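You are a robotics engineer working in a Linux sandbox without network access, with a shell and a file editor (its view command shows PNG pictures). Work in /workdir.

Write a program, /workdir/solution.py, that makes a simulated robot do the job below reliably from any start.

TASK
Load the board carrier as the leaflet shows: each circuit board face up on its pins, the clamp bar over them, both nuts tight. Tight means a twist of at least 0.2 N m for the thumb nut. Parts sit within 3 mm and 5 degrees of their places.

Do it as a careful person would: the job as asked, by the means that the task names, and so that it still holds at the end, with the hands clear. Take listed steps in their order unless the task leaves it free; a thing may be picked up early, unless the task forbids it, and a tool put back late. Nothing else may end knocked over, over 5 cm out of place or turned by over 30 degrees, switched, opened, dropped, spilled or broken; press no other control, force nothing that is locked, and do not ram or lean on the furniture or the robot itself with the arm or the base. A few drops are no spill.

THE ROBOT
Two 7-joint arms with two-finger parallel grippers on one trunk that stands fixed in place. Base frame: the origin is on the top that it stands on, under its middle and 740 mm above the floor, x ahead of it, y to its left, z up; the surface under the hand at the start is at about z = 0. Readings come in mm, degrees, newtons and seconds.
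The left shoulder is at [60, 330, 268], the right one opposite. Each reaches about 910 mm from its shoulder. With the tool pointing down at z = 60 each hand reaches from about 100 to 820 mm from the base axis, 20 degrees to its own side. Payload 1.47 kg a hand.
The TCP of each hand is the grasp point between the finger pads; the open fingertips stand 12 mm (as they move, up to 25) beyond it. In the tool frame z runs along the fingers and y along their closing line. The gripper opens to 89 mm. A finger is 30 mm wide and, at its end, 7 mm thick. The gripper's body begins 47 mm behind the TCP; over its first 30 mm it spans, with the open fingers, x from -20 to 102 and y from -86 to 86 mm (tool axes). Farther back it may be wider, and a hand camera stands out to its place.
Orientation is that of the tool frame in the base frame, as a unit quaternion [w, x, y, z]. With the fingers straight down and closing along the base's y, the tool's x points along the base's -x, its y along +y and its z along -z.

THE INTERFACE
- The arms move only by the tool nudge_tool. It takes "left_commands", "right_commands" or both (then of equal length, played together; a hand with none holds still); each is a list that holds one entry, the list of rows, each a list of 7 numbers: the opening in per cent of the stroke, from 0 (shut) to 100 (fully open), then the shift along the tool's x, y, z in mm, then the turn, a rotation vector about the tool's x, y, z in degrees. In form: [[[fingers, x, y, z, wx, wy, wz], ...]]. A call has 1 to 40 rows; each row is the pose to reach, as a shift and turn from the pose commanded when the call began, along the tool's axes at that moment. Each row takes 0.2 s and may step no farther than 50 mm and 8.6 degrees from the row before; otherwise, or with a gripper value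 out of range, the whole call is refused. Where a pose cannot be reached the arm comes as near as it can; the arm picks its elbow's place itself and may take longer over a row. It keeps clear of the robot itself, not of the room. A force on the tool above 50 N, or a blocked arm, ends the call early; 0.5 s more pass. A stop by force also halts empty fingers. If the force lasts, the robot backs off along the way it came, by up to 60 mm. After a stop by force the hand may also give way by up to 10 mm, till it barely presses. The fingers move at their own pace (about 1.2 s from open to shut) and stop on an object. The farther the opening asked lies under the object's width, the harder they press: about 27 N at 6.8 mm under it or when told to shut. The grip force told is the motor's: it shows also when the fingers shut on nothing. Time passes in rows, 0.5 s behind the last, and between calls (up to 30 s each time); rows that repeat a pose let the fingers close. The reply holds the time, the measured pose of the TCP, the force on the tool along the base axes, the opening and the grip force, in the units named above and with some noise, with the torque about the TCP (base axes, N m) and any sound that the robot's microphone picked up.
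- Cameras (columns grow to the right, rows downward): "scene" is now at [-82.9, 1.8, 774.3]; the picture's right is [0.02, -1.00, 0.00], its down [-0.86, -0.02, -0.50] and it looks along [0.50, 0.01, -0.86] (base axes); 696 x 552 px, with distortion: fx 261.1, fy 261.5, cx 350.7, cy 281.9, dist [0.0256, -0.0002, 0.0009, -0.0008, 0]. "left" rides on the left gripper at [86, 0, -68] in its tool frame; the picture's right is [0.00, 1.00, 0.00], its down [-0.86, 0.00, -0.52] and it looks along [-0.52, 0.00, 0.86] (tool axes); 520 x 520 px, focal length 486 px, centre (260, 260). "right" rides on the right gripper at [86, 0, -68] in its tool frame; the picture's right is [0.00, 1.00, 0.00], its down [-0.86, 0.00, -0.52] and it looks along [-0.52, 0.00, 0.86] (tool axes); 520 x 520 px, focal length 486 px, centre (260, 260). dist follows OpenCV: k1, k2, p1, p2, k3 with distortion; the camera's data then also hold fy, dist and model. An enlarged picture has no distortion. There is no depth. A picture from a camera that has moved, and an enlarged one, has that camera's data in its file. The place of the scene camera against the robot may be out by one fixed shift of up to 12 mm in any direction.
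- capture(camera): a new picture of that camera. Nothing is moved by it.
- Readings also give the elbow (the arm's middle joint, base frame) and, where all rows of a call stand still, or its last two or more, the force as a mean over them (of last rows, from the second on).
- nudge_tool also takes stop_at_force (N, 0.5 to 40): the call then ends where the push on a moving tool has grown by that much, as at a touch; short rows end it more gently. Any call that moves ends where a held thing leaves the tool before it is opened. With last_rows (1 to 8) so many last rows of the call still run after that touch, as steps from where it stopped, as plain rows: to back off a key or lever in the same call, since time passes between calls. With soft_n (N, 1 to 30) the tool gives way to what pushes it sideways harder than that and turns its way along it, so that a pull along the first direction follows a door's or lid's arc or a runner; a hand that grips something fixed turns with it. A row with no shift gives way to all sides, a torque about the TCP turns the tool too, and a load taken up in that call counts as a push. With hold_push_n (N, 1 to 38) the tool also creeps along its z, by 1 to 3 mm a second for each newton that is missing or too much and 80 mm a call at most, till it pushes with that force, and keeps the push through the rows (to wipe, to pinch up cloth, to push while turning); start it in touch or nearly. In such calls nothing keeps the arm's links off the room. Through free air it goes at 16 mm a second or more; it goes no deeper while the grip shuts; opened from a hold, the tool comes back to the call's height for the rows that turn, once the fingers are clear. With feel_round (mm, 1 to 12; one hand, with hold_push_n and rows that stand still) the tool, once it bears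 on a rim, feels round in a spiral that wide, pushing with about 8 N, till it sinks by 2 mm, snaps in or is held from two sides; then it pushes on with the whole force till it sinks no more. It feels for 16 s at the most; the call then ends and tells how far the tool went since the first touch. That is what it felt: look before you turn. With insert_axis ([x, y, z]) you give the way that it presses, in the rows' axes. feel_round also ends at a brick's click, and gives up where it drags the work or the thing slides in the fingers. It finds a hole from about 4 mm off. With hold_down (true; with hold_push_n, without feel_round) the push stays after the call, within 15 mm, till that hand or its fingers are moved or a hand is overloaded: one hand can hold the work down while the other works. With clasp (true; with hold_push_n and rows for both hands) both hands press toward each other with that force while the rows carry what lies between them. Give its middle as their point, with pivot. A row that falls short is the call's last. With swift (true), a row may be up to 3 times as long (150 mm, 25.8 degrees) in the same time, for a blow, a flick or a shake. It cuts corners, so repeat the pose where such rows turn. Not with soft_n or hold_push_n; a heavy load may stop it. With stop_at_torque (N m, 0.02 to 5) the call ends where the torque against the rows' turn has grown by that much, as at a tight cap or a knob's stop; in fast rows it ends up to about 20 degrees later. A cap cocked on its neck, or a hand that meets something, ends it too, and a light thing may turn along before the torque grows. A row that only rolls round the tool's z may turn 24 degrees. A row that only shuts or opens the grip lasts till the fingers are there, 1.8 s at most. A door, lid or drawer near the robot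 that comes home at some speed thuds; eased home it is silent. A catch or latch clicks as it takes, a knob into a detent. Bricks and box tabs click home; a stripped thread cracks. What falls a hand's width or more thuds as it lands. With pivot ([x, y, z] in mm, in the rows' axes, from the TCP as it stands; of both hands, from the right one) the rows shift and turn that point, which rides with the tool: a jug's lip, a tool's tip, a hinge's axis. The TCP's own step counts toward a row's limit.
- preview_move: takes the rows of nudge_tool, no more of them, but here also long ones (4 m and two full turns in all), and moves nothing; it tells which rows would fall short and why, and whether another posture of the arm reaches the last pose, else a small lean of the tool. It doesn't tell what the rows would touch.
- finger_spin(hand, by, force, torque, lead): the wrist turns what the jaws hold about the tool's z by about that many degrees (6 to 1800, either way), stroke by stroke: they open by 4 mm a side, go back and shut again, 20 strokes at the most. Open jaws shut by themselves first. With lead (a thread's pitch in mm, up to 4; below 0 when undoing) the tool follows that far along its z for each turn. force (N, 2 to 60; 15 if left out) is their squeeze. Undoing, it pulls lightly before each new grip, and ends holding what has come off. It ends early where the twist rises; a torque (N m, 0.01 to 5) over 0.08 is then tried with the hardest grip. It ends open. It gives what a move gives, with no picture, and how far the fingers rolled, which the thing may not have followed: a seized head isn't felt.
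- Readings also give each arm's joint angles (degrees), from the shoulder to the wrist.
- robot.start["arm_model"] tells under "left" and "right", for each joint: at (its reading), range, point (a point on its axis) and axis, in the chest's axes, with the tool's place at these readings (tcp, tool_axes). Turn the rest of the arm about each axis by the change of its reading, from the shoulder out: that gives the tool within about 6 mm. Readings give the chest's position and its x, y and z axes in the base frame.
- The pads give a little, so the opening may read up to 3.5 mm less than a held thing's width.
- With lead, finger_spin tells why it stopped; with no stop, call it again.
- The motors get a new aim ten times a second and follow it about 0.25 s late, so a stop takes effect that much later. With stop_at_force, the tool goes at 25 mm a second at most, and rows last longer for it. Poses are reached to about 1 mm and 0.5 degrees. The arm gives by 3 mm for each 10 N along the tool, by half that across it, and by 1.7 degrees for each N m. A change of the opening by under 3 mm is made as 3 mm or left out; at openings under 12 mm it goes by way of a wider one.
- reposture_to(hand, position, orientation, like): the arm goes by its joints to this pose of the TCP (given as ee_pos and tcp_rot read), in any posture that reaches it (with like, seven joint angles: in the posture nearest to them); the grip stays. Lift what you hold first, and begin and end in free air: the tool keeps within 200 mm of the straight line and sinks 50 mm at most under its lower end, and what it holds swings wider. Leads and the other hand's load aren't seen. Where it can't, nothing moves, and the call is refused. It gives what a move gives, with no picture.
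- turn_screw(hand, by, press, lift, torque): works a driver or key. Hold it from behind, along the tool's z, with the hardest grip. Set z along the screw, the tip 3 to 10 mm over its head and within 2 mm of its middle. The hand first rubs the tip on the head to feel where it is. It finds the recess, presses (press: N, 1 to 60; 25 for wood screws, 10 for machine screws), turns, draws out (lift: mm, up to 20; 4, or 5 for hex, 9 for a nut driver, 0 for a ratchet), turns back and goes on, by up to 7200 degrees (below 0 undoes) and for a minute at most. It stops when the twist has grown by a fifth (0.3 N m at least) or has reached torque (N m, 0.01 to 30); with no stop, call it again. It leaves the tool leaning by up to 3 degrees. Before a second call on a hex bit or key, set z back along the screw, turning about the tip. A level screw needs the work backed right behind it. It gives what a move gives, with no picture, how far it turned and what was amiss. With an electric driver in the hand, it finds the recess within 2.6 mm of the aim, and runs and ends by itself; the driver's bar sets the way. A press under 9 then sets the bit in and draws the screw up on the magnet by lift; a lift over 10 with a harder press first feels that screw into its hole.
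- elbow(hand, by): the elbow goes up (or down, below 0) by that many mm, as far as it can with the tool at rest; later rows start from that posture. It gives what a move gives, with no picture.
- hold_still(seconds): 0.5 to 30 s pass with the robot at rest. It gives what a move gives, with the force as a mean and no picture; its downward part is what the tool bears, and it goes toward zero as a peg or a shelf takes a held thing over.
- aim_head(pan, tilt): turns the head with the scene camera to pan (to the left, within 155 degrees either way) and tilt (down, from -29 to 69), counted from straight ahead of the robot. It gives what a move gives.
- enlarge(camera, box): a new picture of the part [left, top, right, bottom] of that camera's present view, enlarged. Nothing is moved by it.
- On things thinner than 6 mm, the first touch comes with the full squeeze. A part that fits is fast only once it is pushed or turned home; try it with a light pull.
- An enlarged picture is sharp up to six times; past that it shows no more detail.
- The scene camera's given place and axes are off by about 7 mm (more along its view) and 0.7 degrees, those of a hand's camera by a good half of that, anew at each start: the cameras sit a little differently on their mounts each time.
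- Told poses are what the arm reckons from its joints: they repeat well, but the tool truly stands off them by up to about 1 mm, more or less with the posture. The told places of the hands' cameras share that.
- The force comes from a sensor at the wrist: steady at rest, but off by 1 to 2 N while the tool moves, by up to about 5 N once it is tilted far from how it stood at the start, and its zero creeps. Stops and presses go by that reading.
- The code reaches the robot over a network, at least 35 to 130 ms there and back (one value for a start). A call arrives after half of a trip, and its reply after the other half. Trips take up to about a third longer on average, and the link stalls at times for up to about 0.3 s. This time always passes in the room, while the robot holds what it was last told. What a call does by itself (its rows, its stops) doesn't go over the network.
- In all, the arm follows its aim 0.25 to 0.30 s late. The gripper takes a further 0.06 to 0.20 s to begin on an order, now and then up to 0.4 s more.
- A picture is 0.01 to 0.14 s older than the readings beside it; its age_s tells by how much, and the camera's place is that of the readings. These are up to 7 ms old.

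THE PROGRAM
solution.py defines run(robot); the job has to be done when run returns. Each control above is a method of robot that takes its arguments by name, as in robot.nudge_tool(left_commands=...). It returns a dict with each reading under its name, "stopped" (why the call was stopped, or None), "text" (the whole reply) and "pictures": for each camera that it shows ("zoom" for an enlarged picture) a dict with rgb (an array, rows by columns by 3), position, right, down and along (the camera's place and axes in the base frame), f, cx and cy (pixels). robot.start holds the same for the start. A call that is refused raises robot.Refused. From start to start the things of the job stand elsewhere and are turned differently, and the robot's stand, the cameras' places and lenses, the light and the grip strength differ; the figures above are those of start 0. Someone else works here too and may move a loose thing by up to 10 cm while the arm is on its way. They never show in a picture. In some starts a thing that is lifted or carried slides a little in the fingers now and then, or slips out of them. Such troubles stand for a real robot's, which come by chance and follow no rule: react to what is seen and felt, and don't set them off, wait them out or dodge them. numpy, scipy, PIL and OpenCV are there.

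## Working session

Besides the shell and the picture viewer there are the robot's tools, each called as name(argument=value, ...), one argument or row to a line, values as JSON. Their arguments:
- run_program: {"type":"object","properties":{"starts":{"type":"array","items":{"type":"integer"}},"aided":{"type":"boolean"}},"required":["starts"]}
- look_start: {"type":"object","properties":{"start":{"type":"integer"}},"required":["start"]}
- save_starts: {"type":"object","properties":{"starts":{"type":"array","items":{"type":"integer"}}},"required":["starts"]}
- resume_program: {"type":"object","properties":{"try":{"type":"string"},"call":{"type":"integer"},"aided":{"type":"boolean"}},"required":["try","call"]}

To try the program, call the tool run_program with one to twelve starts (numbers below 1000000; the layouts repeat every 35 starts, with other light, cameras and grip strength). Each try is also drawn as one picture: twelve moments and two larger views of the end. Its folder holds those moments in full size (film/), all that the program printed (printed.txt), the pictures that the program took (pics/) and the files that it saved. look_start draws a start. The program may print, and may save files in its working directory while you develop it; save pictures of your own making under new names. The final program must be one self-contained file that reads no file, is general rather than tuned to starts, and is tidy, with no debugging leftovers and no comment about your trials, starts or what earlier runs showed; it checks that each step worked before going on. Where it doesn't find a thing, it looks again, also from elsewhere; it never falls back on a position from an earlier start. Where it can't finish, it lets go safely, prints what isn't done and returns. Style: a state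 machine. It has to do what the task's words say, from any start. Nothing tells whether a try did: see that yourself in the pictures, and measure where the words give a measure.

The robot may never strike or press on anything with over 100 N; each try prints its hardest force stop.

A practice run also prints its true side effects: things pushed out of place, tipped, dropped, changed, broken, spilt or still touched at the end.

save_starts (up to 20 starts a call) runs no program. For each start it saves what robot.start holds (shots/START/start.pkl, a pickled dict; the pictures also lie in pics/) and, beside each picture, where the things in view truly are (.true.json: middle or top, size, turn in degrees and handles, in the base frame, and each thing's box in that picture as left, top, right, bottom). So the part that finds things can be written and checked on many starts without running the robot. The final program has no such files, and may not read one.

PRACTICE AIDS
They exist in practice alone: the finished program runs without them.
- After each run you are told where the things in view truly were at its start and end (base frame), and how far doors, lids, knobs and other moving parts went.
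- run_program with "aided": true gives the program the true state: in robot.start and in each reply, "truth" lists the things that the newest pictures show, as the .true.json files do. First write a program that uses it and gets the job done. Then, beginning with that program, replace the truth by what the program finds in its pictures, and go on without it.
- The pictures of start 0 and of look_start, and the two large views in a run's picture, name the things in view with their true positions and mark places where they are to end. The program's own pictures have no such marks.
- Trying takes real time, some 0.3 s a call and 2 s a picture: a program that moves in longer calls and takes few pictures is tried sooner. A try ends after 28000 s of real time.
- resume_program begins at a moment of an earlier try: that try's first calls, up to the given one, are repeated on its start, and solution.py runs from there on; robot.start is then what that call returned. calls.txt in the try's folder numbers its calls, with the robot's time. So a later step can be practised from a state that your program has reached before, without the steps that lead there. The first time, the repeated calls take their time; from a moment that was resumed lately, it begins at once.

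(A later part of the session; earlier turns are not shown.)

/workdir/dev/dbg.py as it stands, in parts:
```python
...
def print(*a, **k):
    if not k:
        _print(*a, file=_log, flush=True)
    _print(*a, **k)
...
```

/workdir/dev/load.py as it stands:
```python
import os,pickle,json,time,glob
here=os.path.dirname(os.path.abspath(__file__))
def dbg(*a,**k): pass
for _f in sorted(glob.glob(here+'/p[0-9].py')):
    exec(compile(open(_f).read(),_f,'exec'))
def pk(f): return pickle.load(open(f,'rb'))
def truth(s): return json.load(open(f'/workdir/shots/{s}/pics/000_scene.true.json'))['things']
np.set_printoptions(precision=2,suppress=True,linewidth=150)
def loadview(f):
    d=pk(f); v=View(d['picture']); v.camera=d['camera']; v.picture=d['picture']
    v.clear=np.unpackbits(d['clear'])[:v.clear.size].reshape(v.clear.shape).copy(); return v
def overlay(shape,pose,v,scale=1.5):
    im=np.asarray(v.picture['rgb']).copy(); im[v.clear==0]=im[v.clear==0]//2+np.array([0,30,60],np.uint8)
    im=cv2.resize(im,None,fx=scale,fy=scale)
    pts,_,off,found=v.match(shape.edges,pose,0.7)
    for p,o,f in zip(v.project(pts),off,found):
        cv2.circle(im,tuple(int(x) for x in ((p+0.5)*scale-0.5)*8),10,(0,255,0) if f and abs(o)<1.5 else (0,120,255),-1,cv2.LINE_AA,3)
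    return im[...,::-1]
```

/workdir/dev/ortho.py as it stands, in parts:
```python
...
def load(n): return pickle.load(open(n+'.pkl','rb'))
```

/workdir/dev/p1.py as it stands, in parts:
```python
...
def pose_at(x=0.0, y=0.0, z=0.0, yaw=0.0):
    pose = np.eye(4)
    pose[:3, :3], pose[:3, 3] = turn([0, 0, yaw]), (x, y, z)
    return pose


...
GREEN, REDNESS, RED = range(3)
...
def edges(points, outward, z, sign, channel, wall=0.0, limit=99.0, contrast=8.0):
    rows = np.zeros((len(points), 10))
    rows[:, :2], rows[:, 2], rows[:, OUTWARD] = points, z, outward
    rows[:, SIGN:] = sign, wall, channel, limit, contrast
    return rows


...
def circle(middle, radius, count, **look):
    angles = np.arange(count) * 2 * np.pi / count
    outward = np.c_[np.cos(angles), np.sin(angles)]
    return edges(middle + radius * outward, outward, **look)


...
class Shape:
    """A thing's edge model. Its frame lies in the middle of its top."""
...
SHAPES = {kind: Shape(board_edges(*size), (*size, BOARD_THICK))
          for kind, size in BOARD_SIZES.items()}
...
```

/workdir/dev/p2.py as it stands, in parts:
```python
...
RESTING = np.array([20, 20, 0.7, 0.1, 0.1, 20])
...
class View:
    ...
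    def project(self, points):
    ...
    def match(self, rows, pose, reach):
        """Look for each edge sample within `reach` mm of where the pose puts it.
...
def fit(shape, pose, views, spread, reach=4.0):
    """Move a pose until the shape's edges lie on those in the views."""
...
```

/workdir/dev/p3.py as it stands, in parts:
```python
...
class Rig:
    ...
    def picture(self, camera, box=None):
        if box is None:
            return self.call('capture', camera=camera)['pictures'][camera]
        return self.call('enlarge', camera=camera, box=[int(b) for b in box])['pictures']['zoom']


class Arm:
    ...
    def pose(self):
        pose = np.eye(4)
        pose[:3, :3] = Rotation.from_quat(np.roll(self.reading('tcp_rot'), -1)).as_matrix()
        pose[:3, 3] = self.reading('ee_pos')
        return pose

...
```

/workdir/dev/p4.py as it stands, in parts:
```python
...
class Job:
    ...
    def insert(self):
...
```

```bash
cd /workdir; grep -n "STATE\|fit\|slid\|height\|placed" runs/012_start0/log.txt | cut -c1-170 | sed -n 1,140p
```

```text
1:STATE SURVEY  t=0 call 0
4:   fit carrier v003_scene [310.1  -18.03  19.3 ] yaw -80.29 tilt 1.29 score 1.00 seen 1.00
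6:STATE CALIBRATE  t=8 call 7
19:   fit carrier v005_right [324.88 -29.15  11.  ] yaw -80.16 tilt 0.01 score 1.00 seen 0.99
34:   fit carrier v009_left [324.84 -30.13  11.  ] yaw -80.76 tilt 0.00 score 0.99 seen 0.98
44:STATE CHOOSE  t=49 call 32
45:STATE APPROACH narrow board on pad 1 t=49 call 32
50:   fit narrow v013_left [351.77 339.89  16.63] yaw -68.18 tilt 0.01 score 1.00 seen 1.00
51:STATE GRASP narrow board on pad 1 t=64 call 36
56:STATE CARRY narrow board on pad 1 t=72 call 40
59:STATE INSERT narrow board on pad 1 t=74 call 42
61:   fit held v014_left [320.22  79.02  78.59] yaw -80.65 tilt 1.78 score 0.95 seen 0.79
62:   slid [ 0.34 -0.66  0.96 -0.27 -1.67  0.02]
63:   fit carrier v014_left [324.42 -30.22  11.14] yaw -80.80 tilt 0.12 score 1.00 seen 0.23
67:   height 0.9402139711873048
69:STATE VERIFY narrow board on pad 1 t=80 call 46
72:   fit placed v015_left [350.32  84.39  22.8 ] yaw -80.79 tilt 0.21 score 0.99 seen 1.00
73:   placed [ 0.03 -0.09  0.25 -0.19  0.26  0.  ]
74:STATE CHOOSE narrow board on pad 1 t=82 call 48
75:STATE APPROACH large board on pad 2 t=82 call 48
81:   fit large v016_right [ 383.39 -286.47   16.68] yaw -116.59 tilt 0.03 score 1.00 seen 1.00
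82:STATE GRASP large board on pad 2 t=90 call 53
87:STATE CARRY large board on pad 2 t=98 call 57
90:STATE INSERT large board on pad 2 t=101 call 59
92:   fit held v017_right [332.95   9.8   77.38] yaw -79.48 tilt 0.79 score 1.00 seen 0.83
93:   slid [-0.64  0.4   0.   -0.24 -0.49  1.12]
94:   fit carrier v017_right [325.01 -28.92  10.91] yaw -80.14 tilt 0.05 score 0.90 seen 0.29
97:   height 0.35028390973755563
99:STATE VERIFY large board on pad 2 t=109 call 63
102:   fit placed v018_right [360.96  17.37  22.68] yaw -80.07 tilt 0.42 score 0.99 seen 1.00
103:   placed [-0.46 -0.65  0.14 -0.3  -0.34  0.06]
104:STATE CHOOSE large board on pad 2 t=110 call 65
105:STATE APPROACH small board on pad 3 t=110 call 65
110:   fit small v019_right [261.33 305.23  16.83] yaw -67.55 tilt 0.06 score 1.00 seen 1.00
111:STATE GRASP small board on pad 3 t=116 call 69
116:STATE CARRY small board on pad 3 t=124 call 73
119:STATE INSERT small board on pad 3 t=128 call 75
121:   fit held v020_right [332.72 -58.08  77.87] yaw -79.53 tilt 1.00 score 0.94 seen 0.76
122:   slid [-0.73 -0.35  0.64 -0.72 -0.76  0.4 ]
123:   fit carrier v020_right [324.34 -28.74  11.2 ] yaw -80.08 tilt 0.13 score 0.90 seen 0.34
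127:   height 0.3812701415555928
129:STATE VERIFY small board on pad 3 t=134 call 79
132:   fit placed v021_right [361.3  -53.7   22.29] yaw -79.88 tilt 0.40 score 0.98 seen 1.00
133:   placed [-0.06 -0.88 -0.5  -0.38 -0.37  0.2 ]
134:STATE CHOOSE small board on pad 3 t=135 call 81
135:STATE APPROACH square board on pad 4 t=135 call 81
141:   fit square v022_left [382.85 261.97  16.66] yaw -68.15 tilt 0.15 score 1.00 seen 1.00
142:STATE GRASP square board on pad 4 t=143 call 86
147:STATE CARRY square board on pad 4 t=150 call 90
150:STATE INSERT square board on pad 4 t=153 call 92
152:   fit held v023_left [ 344.88 -127.97   78.19] yaw -80.22 tilt 0.26 score 0.91 seen 0.82
153:   slid [ 0.27 -0.05  0.43 -0.29  0.09 -0.04]
154:   fit carrier v023_left [324.61 -30.22  11.01] yaw -80.71 tilt 0.22 score 0.88 seen 0.24
158:   height 0.793230192459017
160:STATE VERIFY square board on pad 4 t=159 call 96
163:   fit placed v024_left [ 373.23 -124.6    22.54] yaw -80.68 tilt 0.21 score 0.99 seen 1.00
164:   placed [-0.05 -0.24  0.25  0.11 -0.25  0.03]
165:STATE CHOOSE square board on pad 4 t=161 call 98
166:STATE APPROACH square board on pad 5 t=161 call 98
172:   fit square v025_right [ 469.12 -329.94   16.4 ] yaw 63.44 tilt 0.12 score 1.00 seen 1.00
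173:STATE GRASP square board on pad 5 t=168 call 103
178:STATE CARRY square board on pad 5 t=176 call 107
181:STATE INSERT square board on pad 5 t=180 call 109
183:   fit held v026_right [246.33  59.55  79.49] yaw 99.55 tilt 2.04 score 0.89 seen 0.81
184:   slid [ 0.74 -0.15  1.69  0.22 -1.8   0.45]
185:   fit carrier v026_right [324.99 -28.03  11.1 ] yaw -80.17 tilt 0.09 score 1.00 seen 0.26
189:   height 0.9823993229359544
191:STATE VERIFY square board on pad 5 t=187 call 113
194:   fit placed v027_right [275.14  65.76  22.25] yaw 99.73 tilt 0.41 score 0.98 seen 1.00
195:   placed [-0.09  0.09 -0.33 -0.31  0.08 -0.09]
196:STATE CHOOSE square board on pad 5 t=189 call 115
197:STATE APPROACH narrow board on pad 6 t=189 call 115
202:   fit narrow v028_right [ 345.66 -361.49   16.54] yaw 63.42 tilt 0.02 score 1.00 seen 1.00
203:STATE GRASP narrow board on pad 6 t=194 call 119
208:STATE CARRY narrow board on pad 6 t=201 call 123
211:STATE INSERT narrow board on pad 6 t=205 call 125
213:   fit held v029_right [246.8   -9.7   77.72] yaw 100.09 tilt 1.71 score 0.99 seen 0.78
214:   slid [ 0.77  0.19  0.38  0.11 -1.81  0.32]
215:   fit carrier v029_right [324.87 -27.92  11.16] yaw -80.18 tilt 0.15 score 0.95 seen 0.24
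219:   height 0.36968500312151775
221:STATE VERIFY narrow board on pad 6 t=212 call 129
224:   fit placed v030_right [275.93  -5.17  22.23] yaw 100.06 tilt 0.16 score 0.98 seen 1.00
225:   placed [-0.23  0.31 -0.42  0.29  0.07  0.23]
226:STATE CHOOSE narrow board on pad 6 t=214 call 131
227:STATE APPROACH large board on pad 7 t=214 call 131
233:   fit large v031_left [294.13 226.3   17.06] yaw 111.88 tilt 0.06 score 0.99 seen 1.00
234:STATE GRASP large board on pad 7 t=221 call 136
239:STATE CARRY large board on pad 7 t=229 call 140
242:STATE INSERT large board on pad 7 t=232 call 142
244:   fit held v032_left [258.93 -79.1   78.12] yaw 99.82 tilt 0.81 score 1.00 seen 0.83
245:   slid [ 0.01 -0.33  0.36  0.11  0.92 -0.14]
246:   fit carrier v032_left [324.97 -30.08  11.03] yaw -80.78 tilt 0.13 score 0.88 seen 0.20
250:   height 0.5773632217511704
252:STATE VERIFY large board on pad 7 t=237 call 146
255:   fit placed v033_left [287.9  -76.03  22.77] yaw 99.26 tilt 0.55 score 0.99 seen 1.00
256:   placed [-0.43 -0.08  0.22  0.39 -0.52  0.05]
257:STATE CHOOSE large board on pad 7 t=239 call 148
258:STATE APPROACH small board on pad 8 t=239 call 148
264:   fit small v034_right [ 430.93 -405.22   16.24] yaw 63.42 tilt 0.04 score 1.00 seen 1.00
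265:STATE GRASP small board on pad 8 t=247 call 153
270:STATE CARRY small board on pad 8 t=254 call 157
273:STATE INSERT small board on pad 8 t=257 call 159
275:   fit held v035_right [ 279.91 -146.8    78.34] yaw 100.66 tilt 0.55 score 0.77 seen 0.75
276:   slid [ 0.46 -0.2   0.9   0.21 -0.6   1.24]
277:   fit carrier v035_right [324.15 -28.47  11.45] yaw -80.22 tilt 0.19 score 0.97 seen 0.22
281:   height -0.1299852796749299
283:STATE VERIFY small board on pad 8 t=264 call 163
286:   fit placed v036_right [ 309.37 -141.72   22.09] yaw 98.93 tilt 0.16 score 0.96 seen 1.00
287:   placed [-0.1   0.76 -0.88  0.12 -0.15 -0.85]
288:STATE CHOOSE small board on pad 8 t=265 call 165
289:STATE APPROACH clamp bar t=265 call 165
294:   fit bar v037_right [473.82 -30.1   11.88] yaw 89.69 tilt 0.28 score 1.00 seen 0.61
295:STATE GRASP clamp bar t=270 call 169
300:STATE CARRY clamp bar t=278 call 173
303:STATE INSERT clamp bar t=282 call 175
305:   fit held v038_right [328.82 -58.08  90.81] yaw 99.89 tilt 0.20 score 0.90 seen 0.23
306:   slid [-0.    0.27 -0.07 -0.01 -0.16  0.22]
307:   fit carrier v038_right [324.45 -29.14  11.28] yaw -80.19 tilt 0.05 score 0.88 seen 0.18
310:   height -0.6711305477392031
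312:STATE VERIFY clamp bar t=290 call 179
315:   fit placed v039_right [323.86 -26.82  35.72] yaw 99.87 tilt 8.85 score 0.98 seen 0.63
316:   placed [ 2.37  0.18  0.85 -8.83  0.23  0.07]
317:STATE CHOOSE clamp bar t=292 call 181
318:STATE APPROACH first nut t=292 call 181
324:   fit nut v040_left [532.58 242.67  19.69] yaw 0.01 tilt 0.01 score 0.82 seen 1.00
325:STATE GRASP first nut t=302 call 186
330:STATE RECOVER first nut t=308 call 189
```

```bash
cd /workdir; cat > dev/t_nut.py <<'E'
import sys; sys.path.insert(0,'/workdir/dev')
from load import *
ims=[]
for f,p in [('runs/014_start0/v001_left.pkl',(481,169.2,18)),('runs/014_start0/v002_left.pkl',(278.2,96.1,107)),('runs/014_start0/v003_right.pkl',(523.8,-157,18)),('runs/014_start0/v004_right.pkl',(330,-151.7,107.8)),('runs/012_start0/v040_left.pkl',(532.6,242.7,18)),('runs/014_start0/v005_right.pkl',(349,-173.5,53))]:
    v=loadview('/workdir/'+f); c=v.project(np.array([p],float))[0].astype(int)
    im=np.asarray(v.picture['rgb'])[...,::-1]
    ov=overlay(SHAPES['nut'],fit(SHAPES['nut'],pose_at(*p),[v],RESTING,4).pose,v,1)
    g=lambda a:cv2.resize(cv2.getRectSubPix(np.ascontiguousarray(a),(200,200),(float(c[0]),float(c[1]+10))),(300,300),interpolation=cv2.INTER_CUBIC)
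    ims.append(np.vstack([g((255*(im/255.)**0.5).astype(np.uint8)),g(ov)]))
cv2.imwrite('/workdir/v.png',np.hstack(ims))
E
python dev/t_nut.py
```

```text
(no output)
```

View /workdir/v.png

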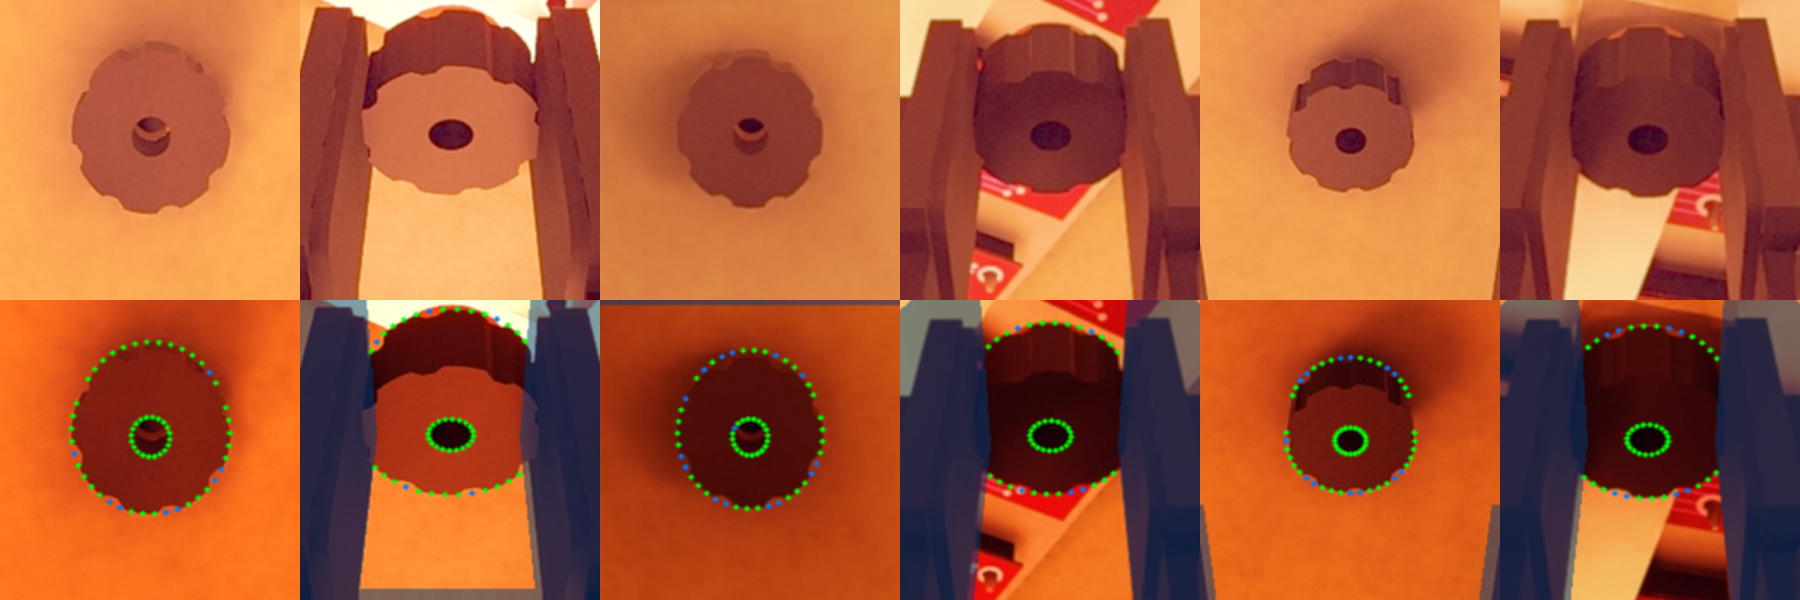

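```bash
cd /workdir; cat > dev/t_nut2.py <<'E'
import sys; sys.path.insert(0,'/workdir/dev')
from load import *
D=[('runs/014_start0/v001_left.pkl',(481,169.2,18)),('runs/014_start0/v003_right.pkl',(523.8,-157,18)),('runs/012_start0/v040_left.pkl',(532.6,242.7,18)),('runs/014_start0/v002_left.pkl',(278.2,96.1,107)),('runs/014_start0/v004_right.pkl',(330,-151.7,107.8)),('runs/014_start0/v005_right.pkl',(349,-173.5,52.6))]
V=[loadview('/workdir/'+f) for f,_ in D]
FREE=np.array([20,20,8,.1,.1,20])
for r,wall,rh in [(13.3,12,3.25),(13.5,12,3.25),(13.5,12,3.3),(13.5,11.5,3.3),(13.5,12.5,3.3),(13.6,12,3.3),(13.45,12,3.3)]:
    sh=Shape(np.vstack([circle((0,0),r,40,z=0,sign=1,channel=RED,wall=wall),circle((0,0),rh,20,z=0,sign=1,channel=RED,limit=1.3,contrast=3)]),(27,27,18),period=0)
    print(r,wall,rh)
    for v,(f,p) in zip(V,D):
        s=fit(sh,pose_at(*p),[v],FREE,4); _,rate,off,found=v.match(sh.edges[40:],s.pose,0.7)
        print('   ',s.pose[:3,3],'%.2f'%s.score, 'hole res px %.2f'%np.median(off[found]))
E
python dev/t_nut2.py
```

```text
13.3 12 3.25
    [481.17 169.41  20.72] 0.85 hole res px 0.29
    [ 524.07 -157.44   21.25] 0.72 hole res px 0.11
    [532.57 243.24  20.68] 0.80 hole res px 0.11
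    [278.1   96.02 106.87] 0.90 hole res px 0.20
    [ 329.98 -151.65  107.8 ] 0.89 hole res px 0.19
    [ 349.44 -173.47   54.04] 0.83 hole res px 0.06
13.5 12 3.25
    [480.93 169.05  18.86] 0.85 hole res px 0.46
    [ 523.91 -157.08   19.34] 0.72 hole res px 0.25
    [532.56 242.23  19.07] 0.80 hole res px 0.24
    [277.42  95.46 106.08] 0.89 hole res px 0.31
    [ 329.43 -150.95  106.87] 0.89 hole res px 0.29
    [ 349.06 -172.62   53.08] 0.80 hole res px 0.16
13.5 12 3.3
    [480.95 169.06  18.87] 0.85 hole res px 0.28
    [ 523.88 -157.05   19.22] 0.72 hole res px 0.10
    [532.56 242.18  18.99] 0.80 hole res px 0.09
    [277.39  95.44 106.05] 0.89 hole res px 0.14
    [ 329.4  -150.93  106.85] 0.89 hole res px 0.13
    [ 349.03 -172.55   53.01] 0.80 hole res px 0.01
13.5 11.5 3.3
    [480.97 169.08  18.98] 0.83 hole res px 0.29
    [ 523.88 -157.05   19.21] 0.73 hole res px 0.10
    [532.56 242.48  19.39] 0.78 hole res px 0.02
    [278.03  95.97 106.72] 0.89 hole res px -0.01
    [ 329.89 -151.53  107.59] 0.91 hole res px -0.02
    [ 349.35 -173.28   53.74] 0.80 hole res px -0.20
13.5 12.5 3.3
    [480.93 169.02  18.75] 0.85 hole res px 0.29
    [ 523.86 -157.03   19.13] 0.73 hole res px 0.13
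    [532.56 241.71  18.34] 0.80 hole res px 0.08
    [276.69  94.84 105.32] 0.90 hole res px 0.26
    [ 328.84 -150.24  106.04] 0.87 hole res px 0.24
    [ 348.74 -171.91   52.37] 0.83 hole res px 0.13
13.6 12 3.3
    [480.84 168.88  17.97] 0.85 hole res px 0.35
    [ 523.8  -156.87   18.27] 0.72 hole res px 0.17
    [532.56 241.68  18.2 ] 0.78 hole res px 0.15
    [277.05  95.15 105.65] 0.89 hole res px 0.20
    [ 329.12 -150.58  106.38] 0.91 hole res px 0.18
    [ 348.85 -172.14   52.55] 0.80 hole res px 0.05
13.45 12 3.3
    [481.01 169.15  19.33] 0.85 hole res px 0.25
    [ 523.92 -157.14   19.69] 0.72 hole res px 0.07
    [532.56 242.43  19.38] 0.80 hole res px 0.06
    [277.56  95.58 106.25] 0.89 hole res px 0.12
    [ 329.54 -151.11  107.08] 0.89 hole res px 0.11
    [ 349.12 -172.76   53.24] 0.80 hole res px -0.02
```

```bash
cd /workdir; grep -h "at look" runs/014_start0/log.txt runs/013_start0/log.txt | cut -c1-150; sed -n 45,75p runs/012_start0/log.txt | cut -c1-210; sed -n 24,72p runs/014_start0/log.txt | cut -c1-200; python - <<'E'
import pickle
d=pickle.load(open('/workdir/shots/0/start.pkl','rb')); print(d['arm_model']['left']['range'], d['arm_model']['right']['range'])
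E
```

```text
   at look [ 0.6   0.13  0.27 -0.1  -0.06 -0.  ] [ 86.81   0.19 -66.79]
   at look [ 0.77  0.53  0.29  0.15  0.07 -0.06] [ 86.55   0.12 -67.  ]
   at look [ 0.03  0.01  0.17 -0.06 -0.1  -0.15] [ 86.31   0.2  -68.05]
   at look [ 0.33  0.21 -0.28 -0.14  0.01  0.09] [ 86.06  -0.29 -67.41]
   at look [ 1.08  0.26 -0.35  0.16 -0.11 -0.84] [ 86.13  -0.24 -67.94]
   at look [-0.34 -0.7  -0.33 -0.26 -0.01 -0.  ] [ 86.89   0.24 -67.02]
   at look [ 0.11 -0.04 -0.13  0.05  0.07 -0.06] [ 86.63   0.06 -66.96]
   at look [   2.11    0.1     1.93   -0.13   -0.93 -179.88] [ 86.43  -0.03 -67.2 ]
   at look [   1.29   -0.67    4.22   -0.11   -1.5  -179.37] [ 86.63  -0.17 -67.  ]
   at look [   0.21   -1.27    6.2    -0.51   -1.45 -179.01] [ 86.42   0.02 -66.89]
   at look [   1.09   -1.57    8.02   -0.37   -2.92 -179.14] [ 86.72  -0.29 -66.78]
STATE APPROACH narrow board on pad 1 t=49 call 32
   go left [352. 339.  89.] q [-15. -21.  14. 163.   8.  38.  14.] dq 0.6 err [ 0.31 -0.12 -0.09 -0.13  0.09 -0.08] 
   move [352.3 339.5  89.1] err [ 0.14  0.13 -0.01 -0.13  0.09 -0.08] F [0.2 0.1 0.1] o 88.8 
   grip 52 -> 52.0 0.1 F [ 0.2 -0.2  0.1] 
   at look [ 0.18 -0.07  0.01 -0.13  0.09 -0.08] [ 86.79   0.08 -66.96]
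   fit narrow v013_left [351.77 339.89  16.63] yaw -68.18 tilt 0.01 score 1.00 seen 1.00
STATE GRASP narrow board on pad 1 t=64 call 36
   move [351.8 339.9  51.2] err [-0.17 -0.19 -0.4  -0.13  0.09 -0.08] F [0.3 0.1 0.1] o 52.0 
   move [351.8 339.9  33.7] err [ 0.03 -0.39 -0.3  -0.13  0.09 -0.08] F [0.2 0.1 0.2] o 52.0 
   grip 25 -> 34.1 26.5 F [ 0.3 -0.1  0.2] 
   move [351.8 339.9  81.7] err [-0.67 -0.39  0.2  -0.13  0.09 -0.08] F [ 0.2  0.  -0.3] o 34.1 
STATE CARRY narrow board on pad 1 t=72 call 40
   go left [321.  80.  95.] q [ 25.  -8.  19. 150.   4.  38.  50.] dq 1.1 err [-0.18  0.34 -0.08 -0.19 -0.12 -0.08] 
   move [320.8  79.8  95.1] err [-0.22 -0.26  0.08 -0.09  0.   -0.08] F [ 0.1  0.1 -0.5] o 34.1 
STATE INSERT narrow board on pad 1 t=74 call 42
   at look [-0.26  0.22 -0.08 -0.09  0.   -0.08] [ 86.24   0.45 -67.36]
   fit held v014_left [320.22  79.02  78.59] yaw -80.65 tilt 1.78 score 0.95 seen 0.79
   slid [ 0.34 -0.66  0.96 -0.27 -1.67  0.02]
   fit carrier v014_left [324.42 -30.22  11.14] yaw -80.80 tilt 0.12 score 1.00 seen 0.23
   move [350.8  84.4  51.7] err [ 0.02  0.27 -0.06 -0.17  0.04 -0.03] F [ 0.3 -0.1 -0.1] o 34.1 
   TEXT nudge_tool ["left joints allow a turn about the tool's z of: [270.0, -120.0]", "stopped in row 10 (left hand): the force on the tool changed by as much as was asked; the commanded pose now lies on the r
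   move [350.8  84.4  37.2] err [-0.48 -0.23  2.94 -0.17  0.04 -0.03] F [0.  0.  0.5] o 34.1 stopped in row 10 (left hand): the force on the tool changed by as much as was asked; the commanded pose now lies on 
   height 0.9402139711873048
   grip 43 -> 42.8 0.1 F [0.1 0.2 0.1] 
STATE VERIFY narrow board on pad 1 t=80 call 46
   move [350.8  84.4  95.1] err [-0.28 -0.03 -0.2  -0.06  0.05  0.08] F [0.1 0.1 0.1] o 42.8 
   at look [-0.28 -0.01  0.2  -0.06  0.05  0.08] [ 86.75   0.2  -66.84]
   fit placed v015_left [350.32  84.39  22.8 ] yaw -80.79 tilt 0.21 score 0.99 seen 1.00
   placed [ 0.03 -0.09  0.25 -0.19  0.26  0.  ]
STATE CHOOSE narrow board on pad 1 t=82 call 48
STATE APPROACH large board on pad 2 t=82 call 48
   TEXT nudge_tool ["left joints allow a turn about the tool's z of: [300.0, -100.0]", "stopped in row 4 (left hand): the force on the tool changed by as much as was asked; the commanded pose now lies
   move [300.5 113.3  62.5] err [0.57 0.71 8.91 0.06 0.02 0.  ] F [ 0.1  0.3 -0.9] o 25.6 stopped in row 4 (left hand): the force on the tool changed by as much as was asked; the commanded pose now li
   height 6.9115622987608845
STATE TIGHTEN first nut t=334 call 13
   move [300.5 113.3  70.6] err [ 0.47  0.61  0.8   0.21 -0.05  0.  ] F [0.1 2.4 0.9] o 25.6 
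  pull [301.  113.8  71.4] yaw 39.2 tilt 0.41 o 25.6 g 21.8 [ 1.5  2.2 -1.6] [ 0.1   0.13 -0.1 ] [ 45.5 -10.3  -3.6 157.8  -1.8  32.7  82.6] 336.3 
roll 60/60 [300.7 114.3  71.3] yaw -20.6 tilt 0.26 o 25.2 g 26.0 [-2.1  3.2  1.2] [-0.14  0.04 -0.02] [ 50.6 -10.6  -9.2 158.1  -3.5  32.5  24. ] 339.4 
WOUND 60
  pull [300.7 114.4  71.2] yaw -20.6 tilt 0.16 o 25.2 g 25.6 [-1.4  1.8 -1.6] [-0.17  0.03 -0.02] [ 50.6 -10.7  -9.2 158.1  -3.4  32.4  23.8] 340.9 
roll 60/60 [301.2 114.6  71.2] yaw -80.5 tilt 0.11 o 25.2 g 26.3 [0.2 5.6 1.9] [-0.04  0.27  0.  ] [ 56.1 -10.8 -15.1 158.   -5.5  32.5 -34.6] 343.6 
WOUND 60
  pull [301.2 114.6  71.2] yaw -80.5 tilt 0.23 o 25.2 g 26.0 [ 1.3  4.7 -0.9] [0.03 0.12 0.01] [ 56.1 -10.8 -15.1 158.   -5.6  32.5 -34.5] 345.1 
roll 60/60 [301.7 114.3  71. ] yaw -140.7 tilt 0.16 o 25.2 g 25.9 [-1.   4.   3.2] [ 0.06  0.04 -0.02] [ 65.4 -11.2 -25.  157.8  -9.2  32.7 -92.1] 348.3 
WOUND 60
  pull [301.7 114.3  71. ] yaw -140.7 tilt 0.32 o 25.2 g 25.5 [ 0.7  2.8 -1.8] [ 0.05  0.   -0.03] [ 65.4 -11.2 -24.9 157.8  -9.2  32.7 -92.1] 349.8 
roll 60/60 [301.7 113.9  70.4] yaw 159.7 tilt 0.23 o 25.2 g 25.7 [-1.7  3.5  2.8] [0.03 0.05 0.01] [  71.6  -11.9  -31.6  157.8  -11.7   32.7 -149.9] 352.5 
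WOUND 60
  pull [301.7 113.8  70.4] yaw 159.6 tilt 0.26 o 25.2 g 26.1 [ 0.5  2.6 -2. ] [-0.03  0.07 -0.02] [  71.6  -11.8  -31.6  157.8  -11.7   32.7 -149.9] 354.0 
   grip 35 -> 35.2 0.1 F [0.2 0.  0. ] 
back -305/-305 [300.8 112.9  69.7] yaw 104.3 tilt 0.36 o 35.2 g 0.1 [0.2 0.  0.2] [-0.02  0.03  0.  ] [ 33.5 -10.2   9.2 158.    2.3  32.  144.9] 361.4 
   grip 20 -> 26.0 20.3 F [3.2 0.4 0. ] 
roll 300/300 [300.7 114.2  69.2] yaw 164.0 tilt 0.36 o 25.2 g 15.9 [1.  4.6 1.6] [-0.04  0.02  0.02] [  70.9  -11.6  -30.7  158.1  -11.6   32.3 -145.5] 367.0 
   grip 35 -> 34.5 0.1 F [-0.2  0.1 -0.1] 
back -301/-301 [300.4 113.4  69.3] yaw 105.1 tilt 0.36 o 34.5 g 0.0 [-0.1 -0.1 -0.1] [ 0.   -0.01  0.  ] [ 35.  -10.1   7.6 158.2   1.8  31.9 146. ] 372.7 
   grip 20 -> 26.8 23.3 F [ 3.4  0.6 -0.1] 
roll 301/301 [301.1 113.8  68.5] yaw 163.9 tilt 0.36 o 26.8 g 23.2 [2.3 3.4 0. ] [-0.09 -0.03  0.02] [  68.3  -11.2  -28.   158.2  -10.4   31.8 -146.5] 378.5 
   grip 35 -> 34.8 0.1 F [-0.1  0.4 -0.2] 
back -302/-302 [300.3 113.5  68.4] yaw 106.0 tilt 0.36 o 34.8 g 0.1 [ 0.  -0.2 -0.2] [0.01 0.01 0.01] [ 32.7  -9.9   9.9 158.    2.6  32.  146.3] 384.3 
   grip 20 -> 26.8 25.8 F [0.5 0.2 0.1] 
roll 301/301 [300.9 114.   67.4] yaw 164.5 tilt 0.47 o 26.8 g 26.3 [2.6 3.3 0.3] [ 0.07 -0.06  0.03] [  64.9  -10.6  -24.3  158.2   -9.    31.6 -146.9] 390.2 
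   grip 35 -> 34.8 0.1 F [0.1 0.1 0. ] 
back -302/-302 [300.4 113.5  67.3] yaw 106.8 tilt 0.23 o 34.8 g 0.1 [-0.1  0.  -0.2] [-0.01 -0.03  0.  ] [ 30.5  -9.8  12.3 158.1   3.5  31.6 146.4] 395.9 
   grip 20 -> 25.6 16.0 F [0.1 0.2 0.4] 
roll 301/301 [301.1 114.   66.5] yaw 165.1 tilt 0.46 o 24.8 g 14.6 [2.4 3.4 0.5] [ 0.07 -0.05  0.  ] [  63.5  -10.4  -22.9  158.3   -8.2   31.2 -146.9] 402.6 
   grip 35 -> 34.5 0.0 F [ 0.1  0.  -0.1] 
back -302/-302 [300.5 113.4  66.5] yaw 107.8 tilt 0.36 o 34.5 g 0.2 [ 0.1  0.  -0.2] [-0.01  0.01  0.02] [ 29.5  -9.8  13.4 158.2   3.7  31.2 147.4] 408.4 
   grip 20 -> 26.4 20.7 F [ 0.7 -0.1  0.1] 
roll 177/177 [300.4 114.7  66.2] yaw -69.3 tilt 0.32 o 26.4 g 20.8 [-0.1  3.1  0.7] [ 0.   -0.04  0.03] [ 45.9  -9.6  -4.2 158.4  -1.8  31.1 -26. ] 412.8 
WOUND 1380.0
  pull [300.4 114.6  66.2] yaw -69.2 tilt 0.36 o 26.4 g 20.8 [ 2.1  1.8 -0.1] [ 0.07 -0.09  0.01] [ 45.8  -9.6  -4.  158.4  -1.9  31.1 -25.7] 414.2 
   grip 40 -> 39.6 0.0 F [-0.1 -0.1 -0.1] 
   move [300.6 113.3 121.1] err [ 0.05 -0.3   0.2   0.   -0.06  0.29] F [ 0.   0.  -0.2] o 39.6 
STATE CHOOSE first nut t=418 call 52
STATE APPROACH second nut t=418 call 52
   go left [493. 254. 478.] q [ 70.   0. -60.  75.   0. 105.   0.] dq 11.3 err [ 0.47 -0.15 -0.25 -0.33  0.14 -0.02] 
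   go right [ 495. -110.   86.] q [ 29.  15.  -3. 123.   1.  42.  86.] dq 1.5 err [-0.02  0.1   0.07  0.04 -0.15  0.  ] 
   move [ 495.5 -110.4   86.5] err [ 0.   -0.03 -0.07 -0.06 -0.1  -0.15] F [ 0.1  0.1 -0.1] o 37.6 
   grip 44 -> 43.6 0.0 F [ 0.1  0.2 -0.2] 
   at look [ 0.03  0.01  0.17 -0.06 -0.1  -0.15] [ 86.31   0.2  -68.05]
[[-175.0, 175.0], [-116.0, 118.0], [-175.0, 175.0], [-3.0, 181.0], [-175.0, 175.0], [-95.0, 178.0], [-175.0, 175.0]] [[-175.0, 175.0], [-116.0, 118.0], [-175.0, 175.0], [-3.0, 181.0], [-175.0, 175.0], [-95.0, 178.0], [-175.0, 175.0]]
```

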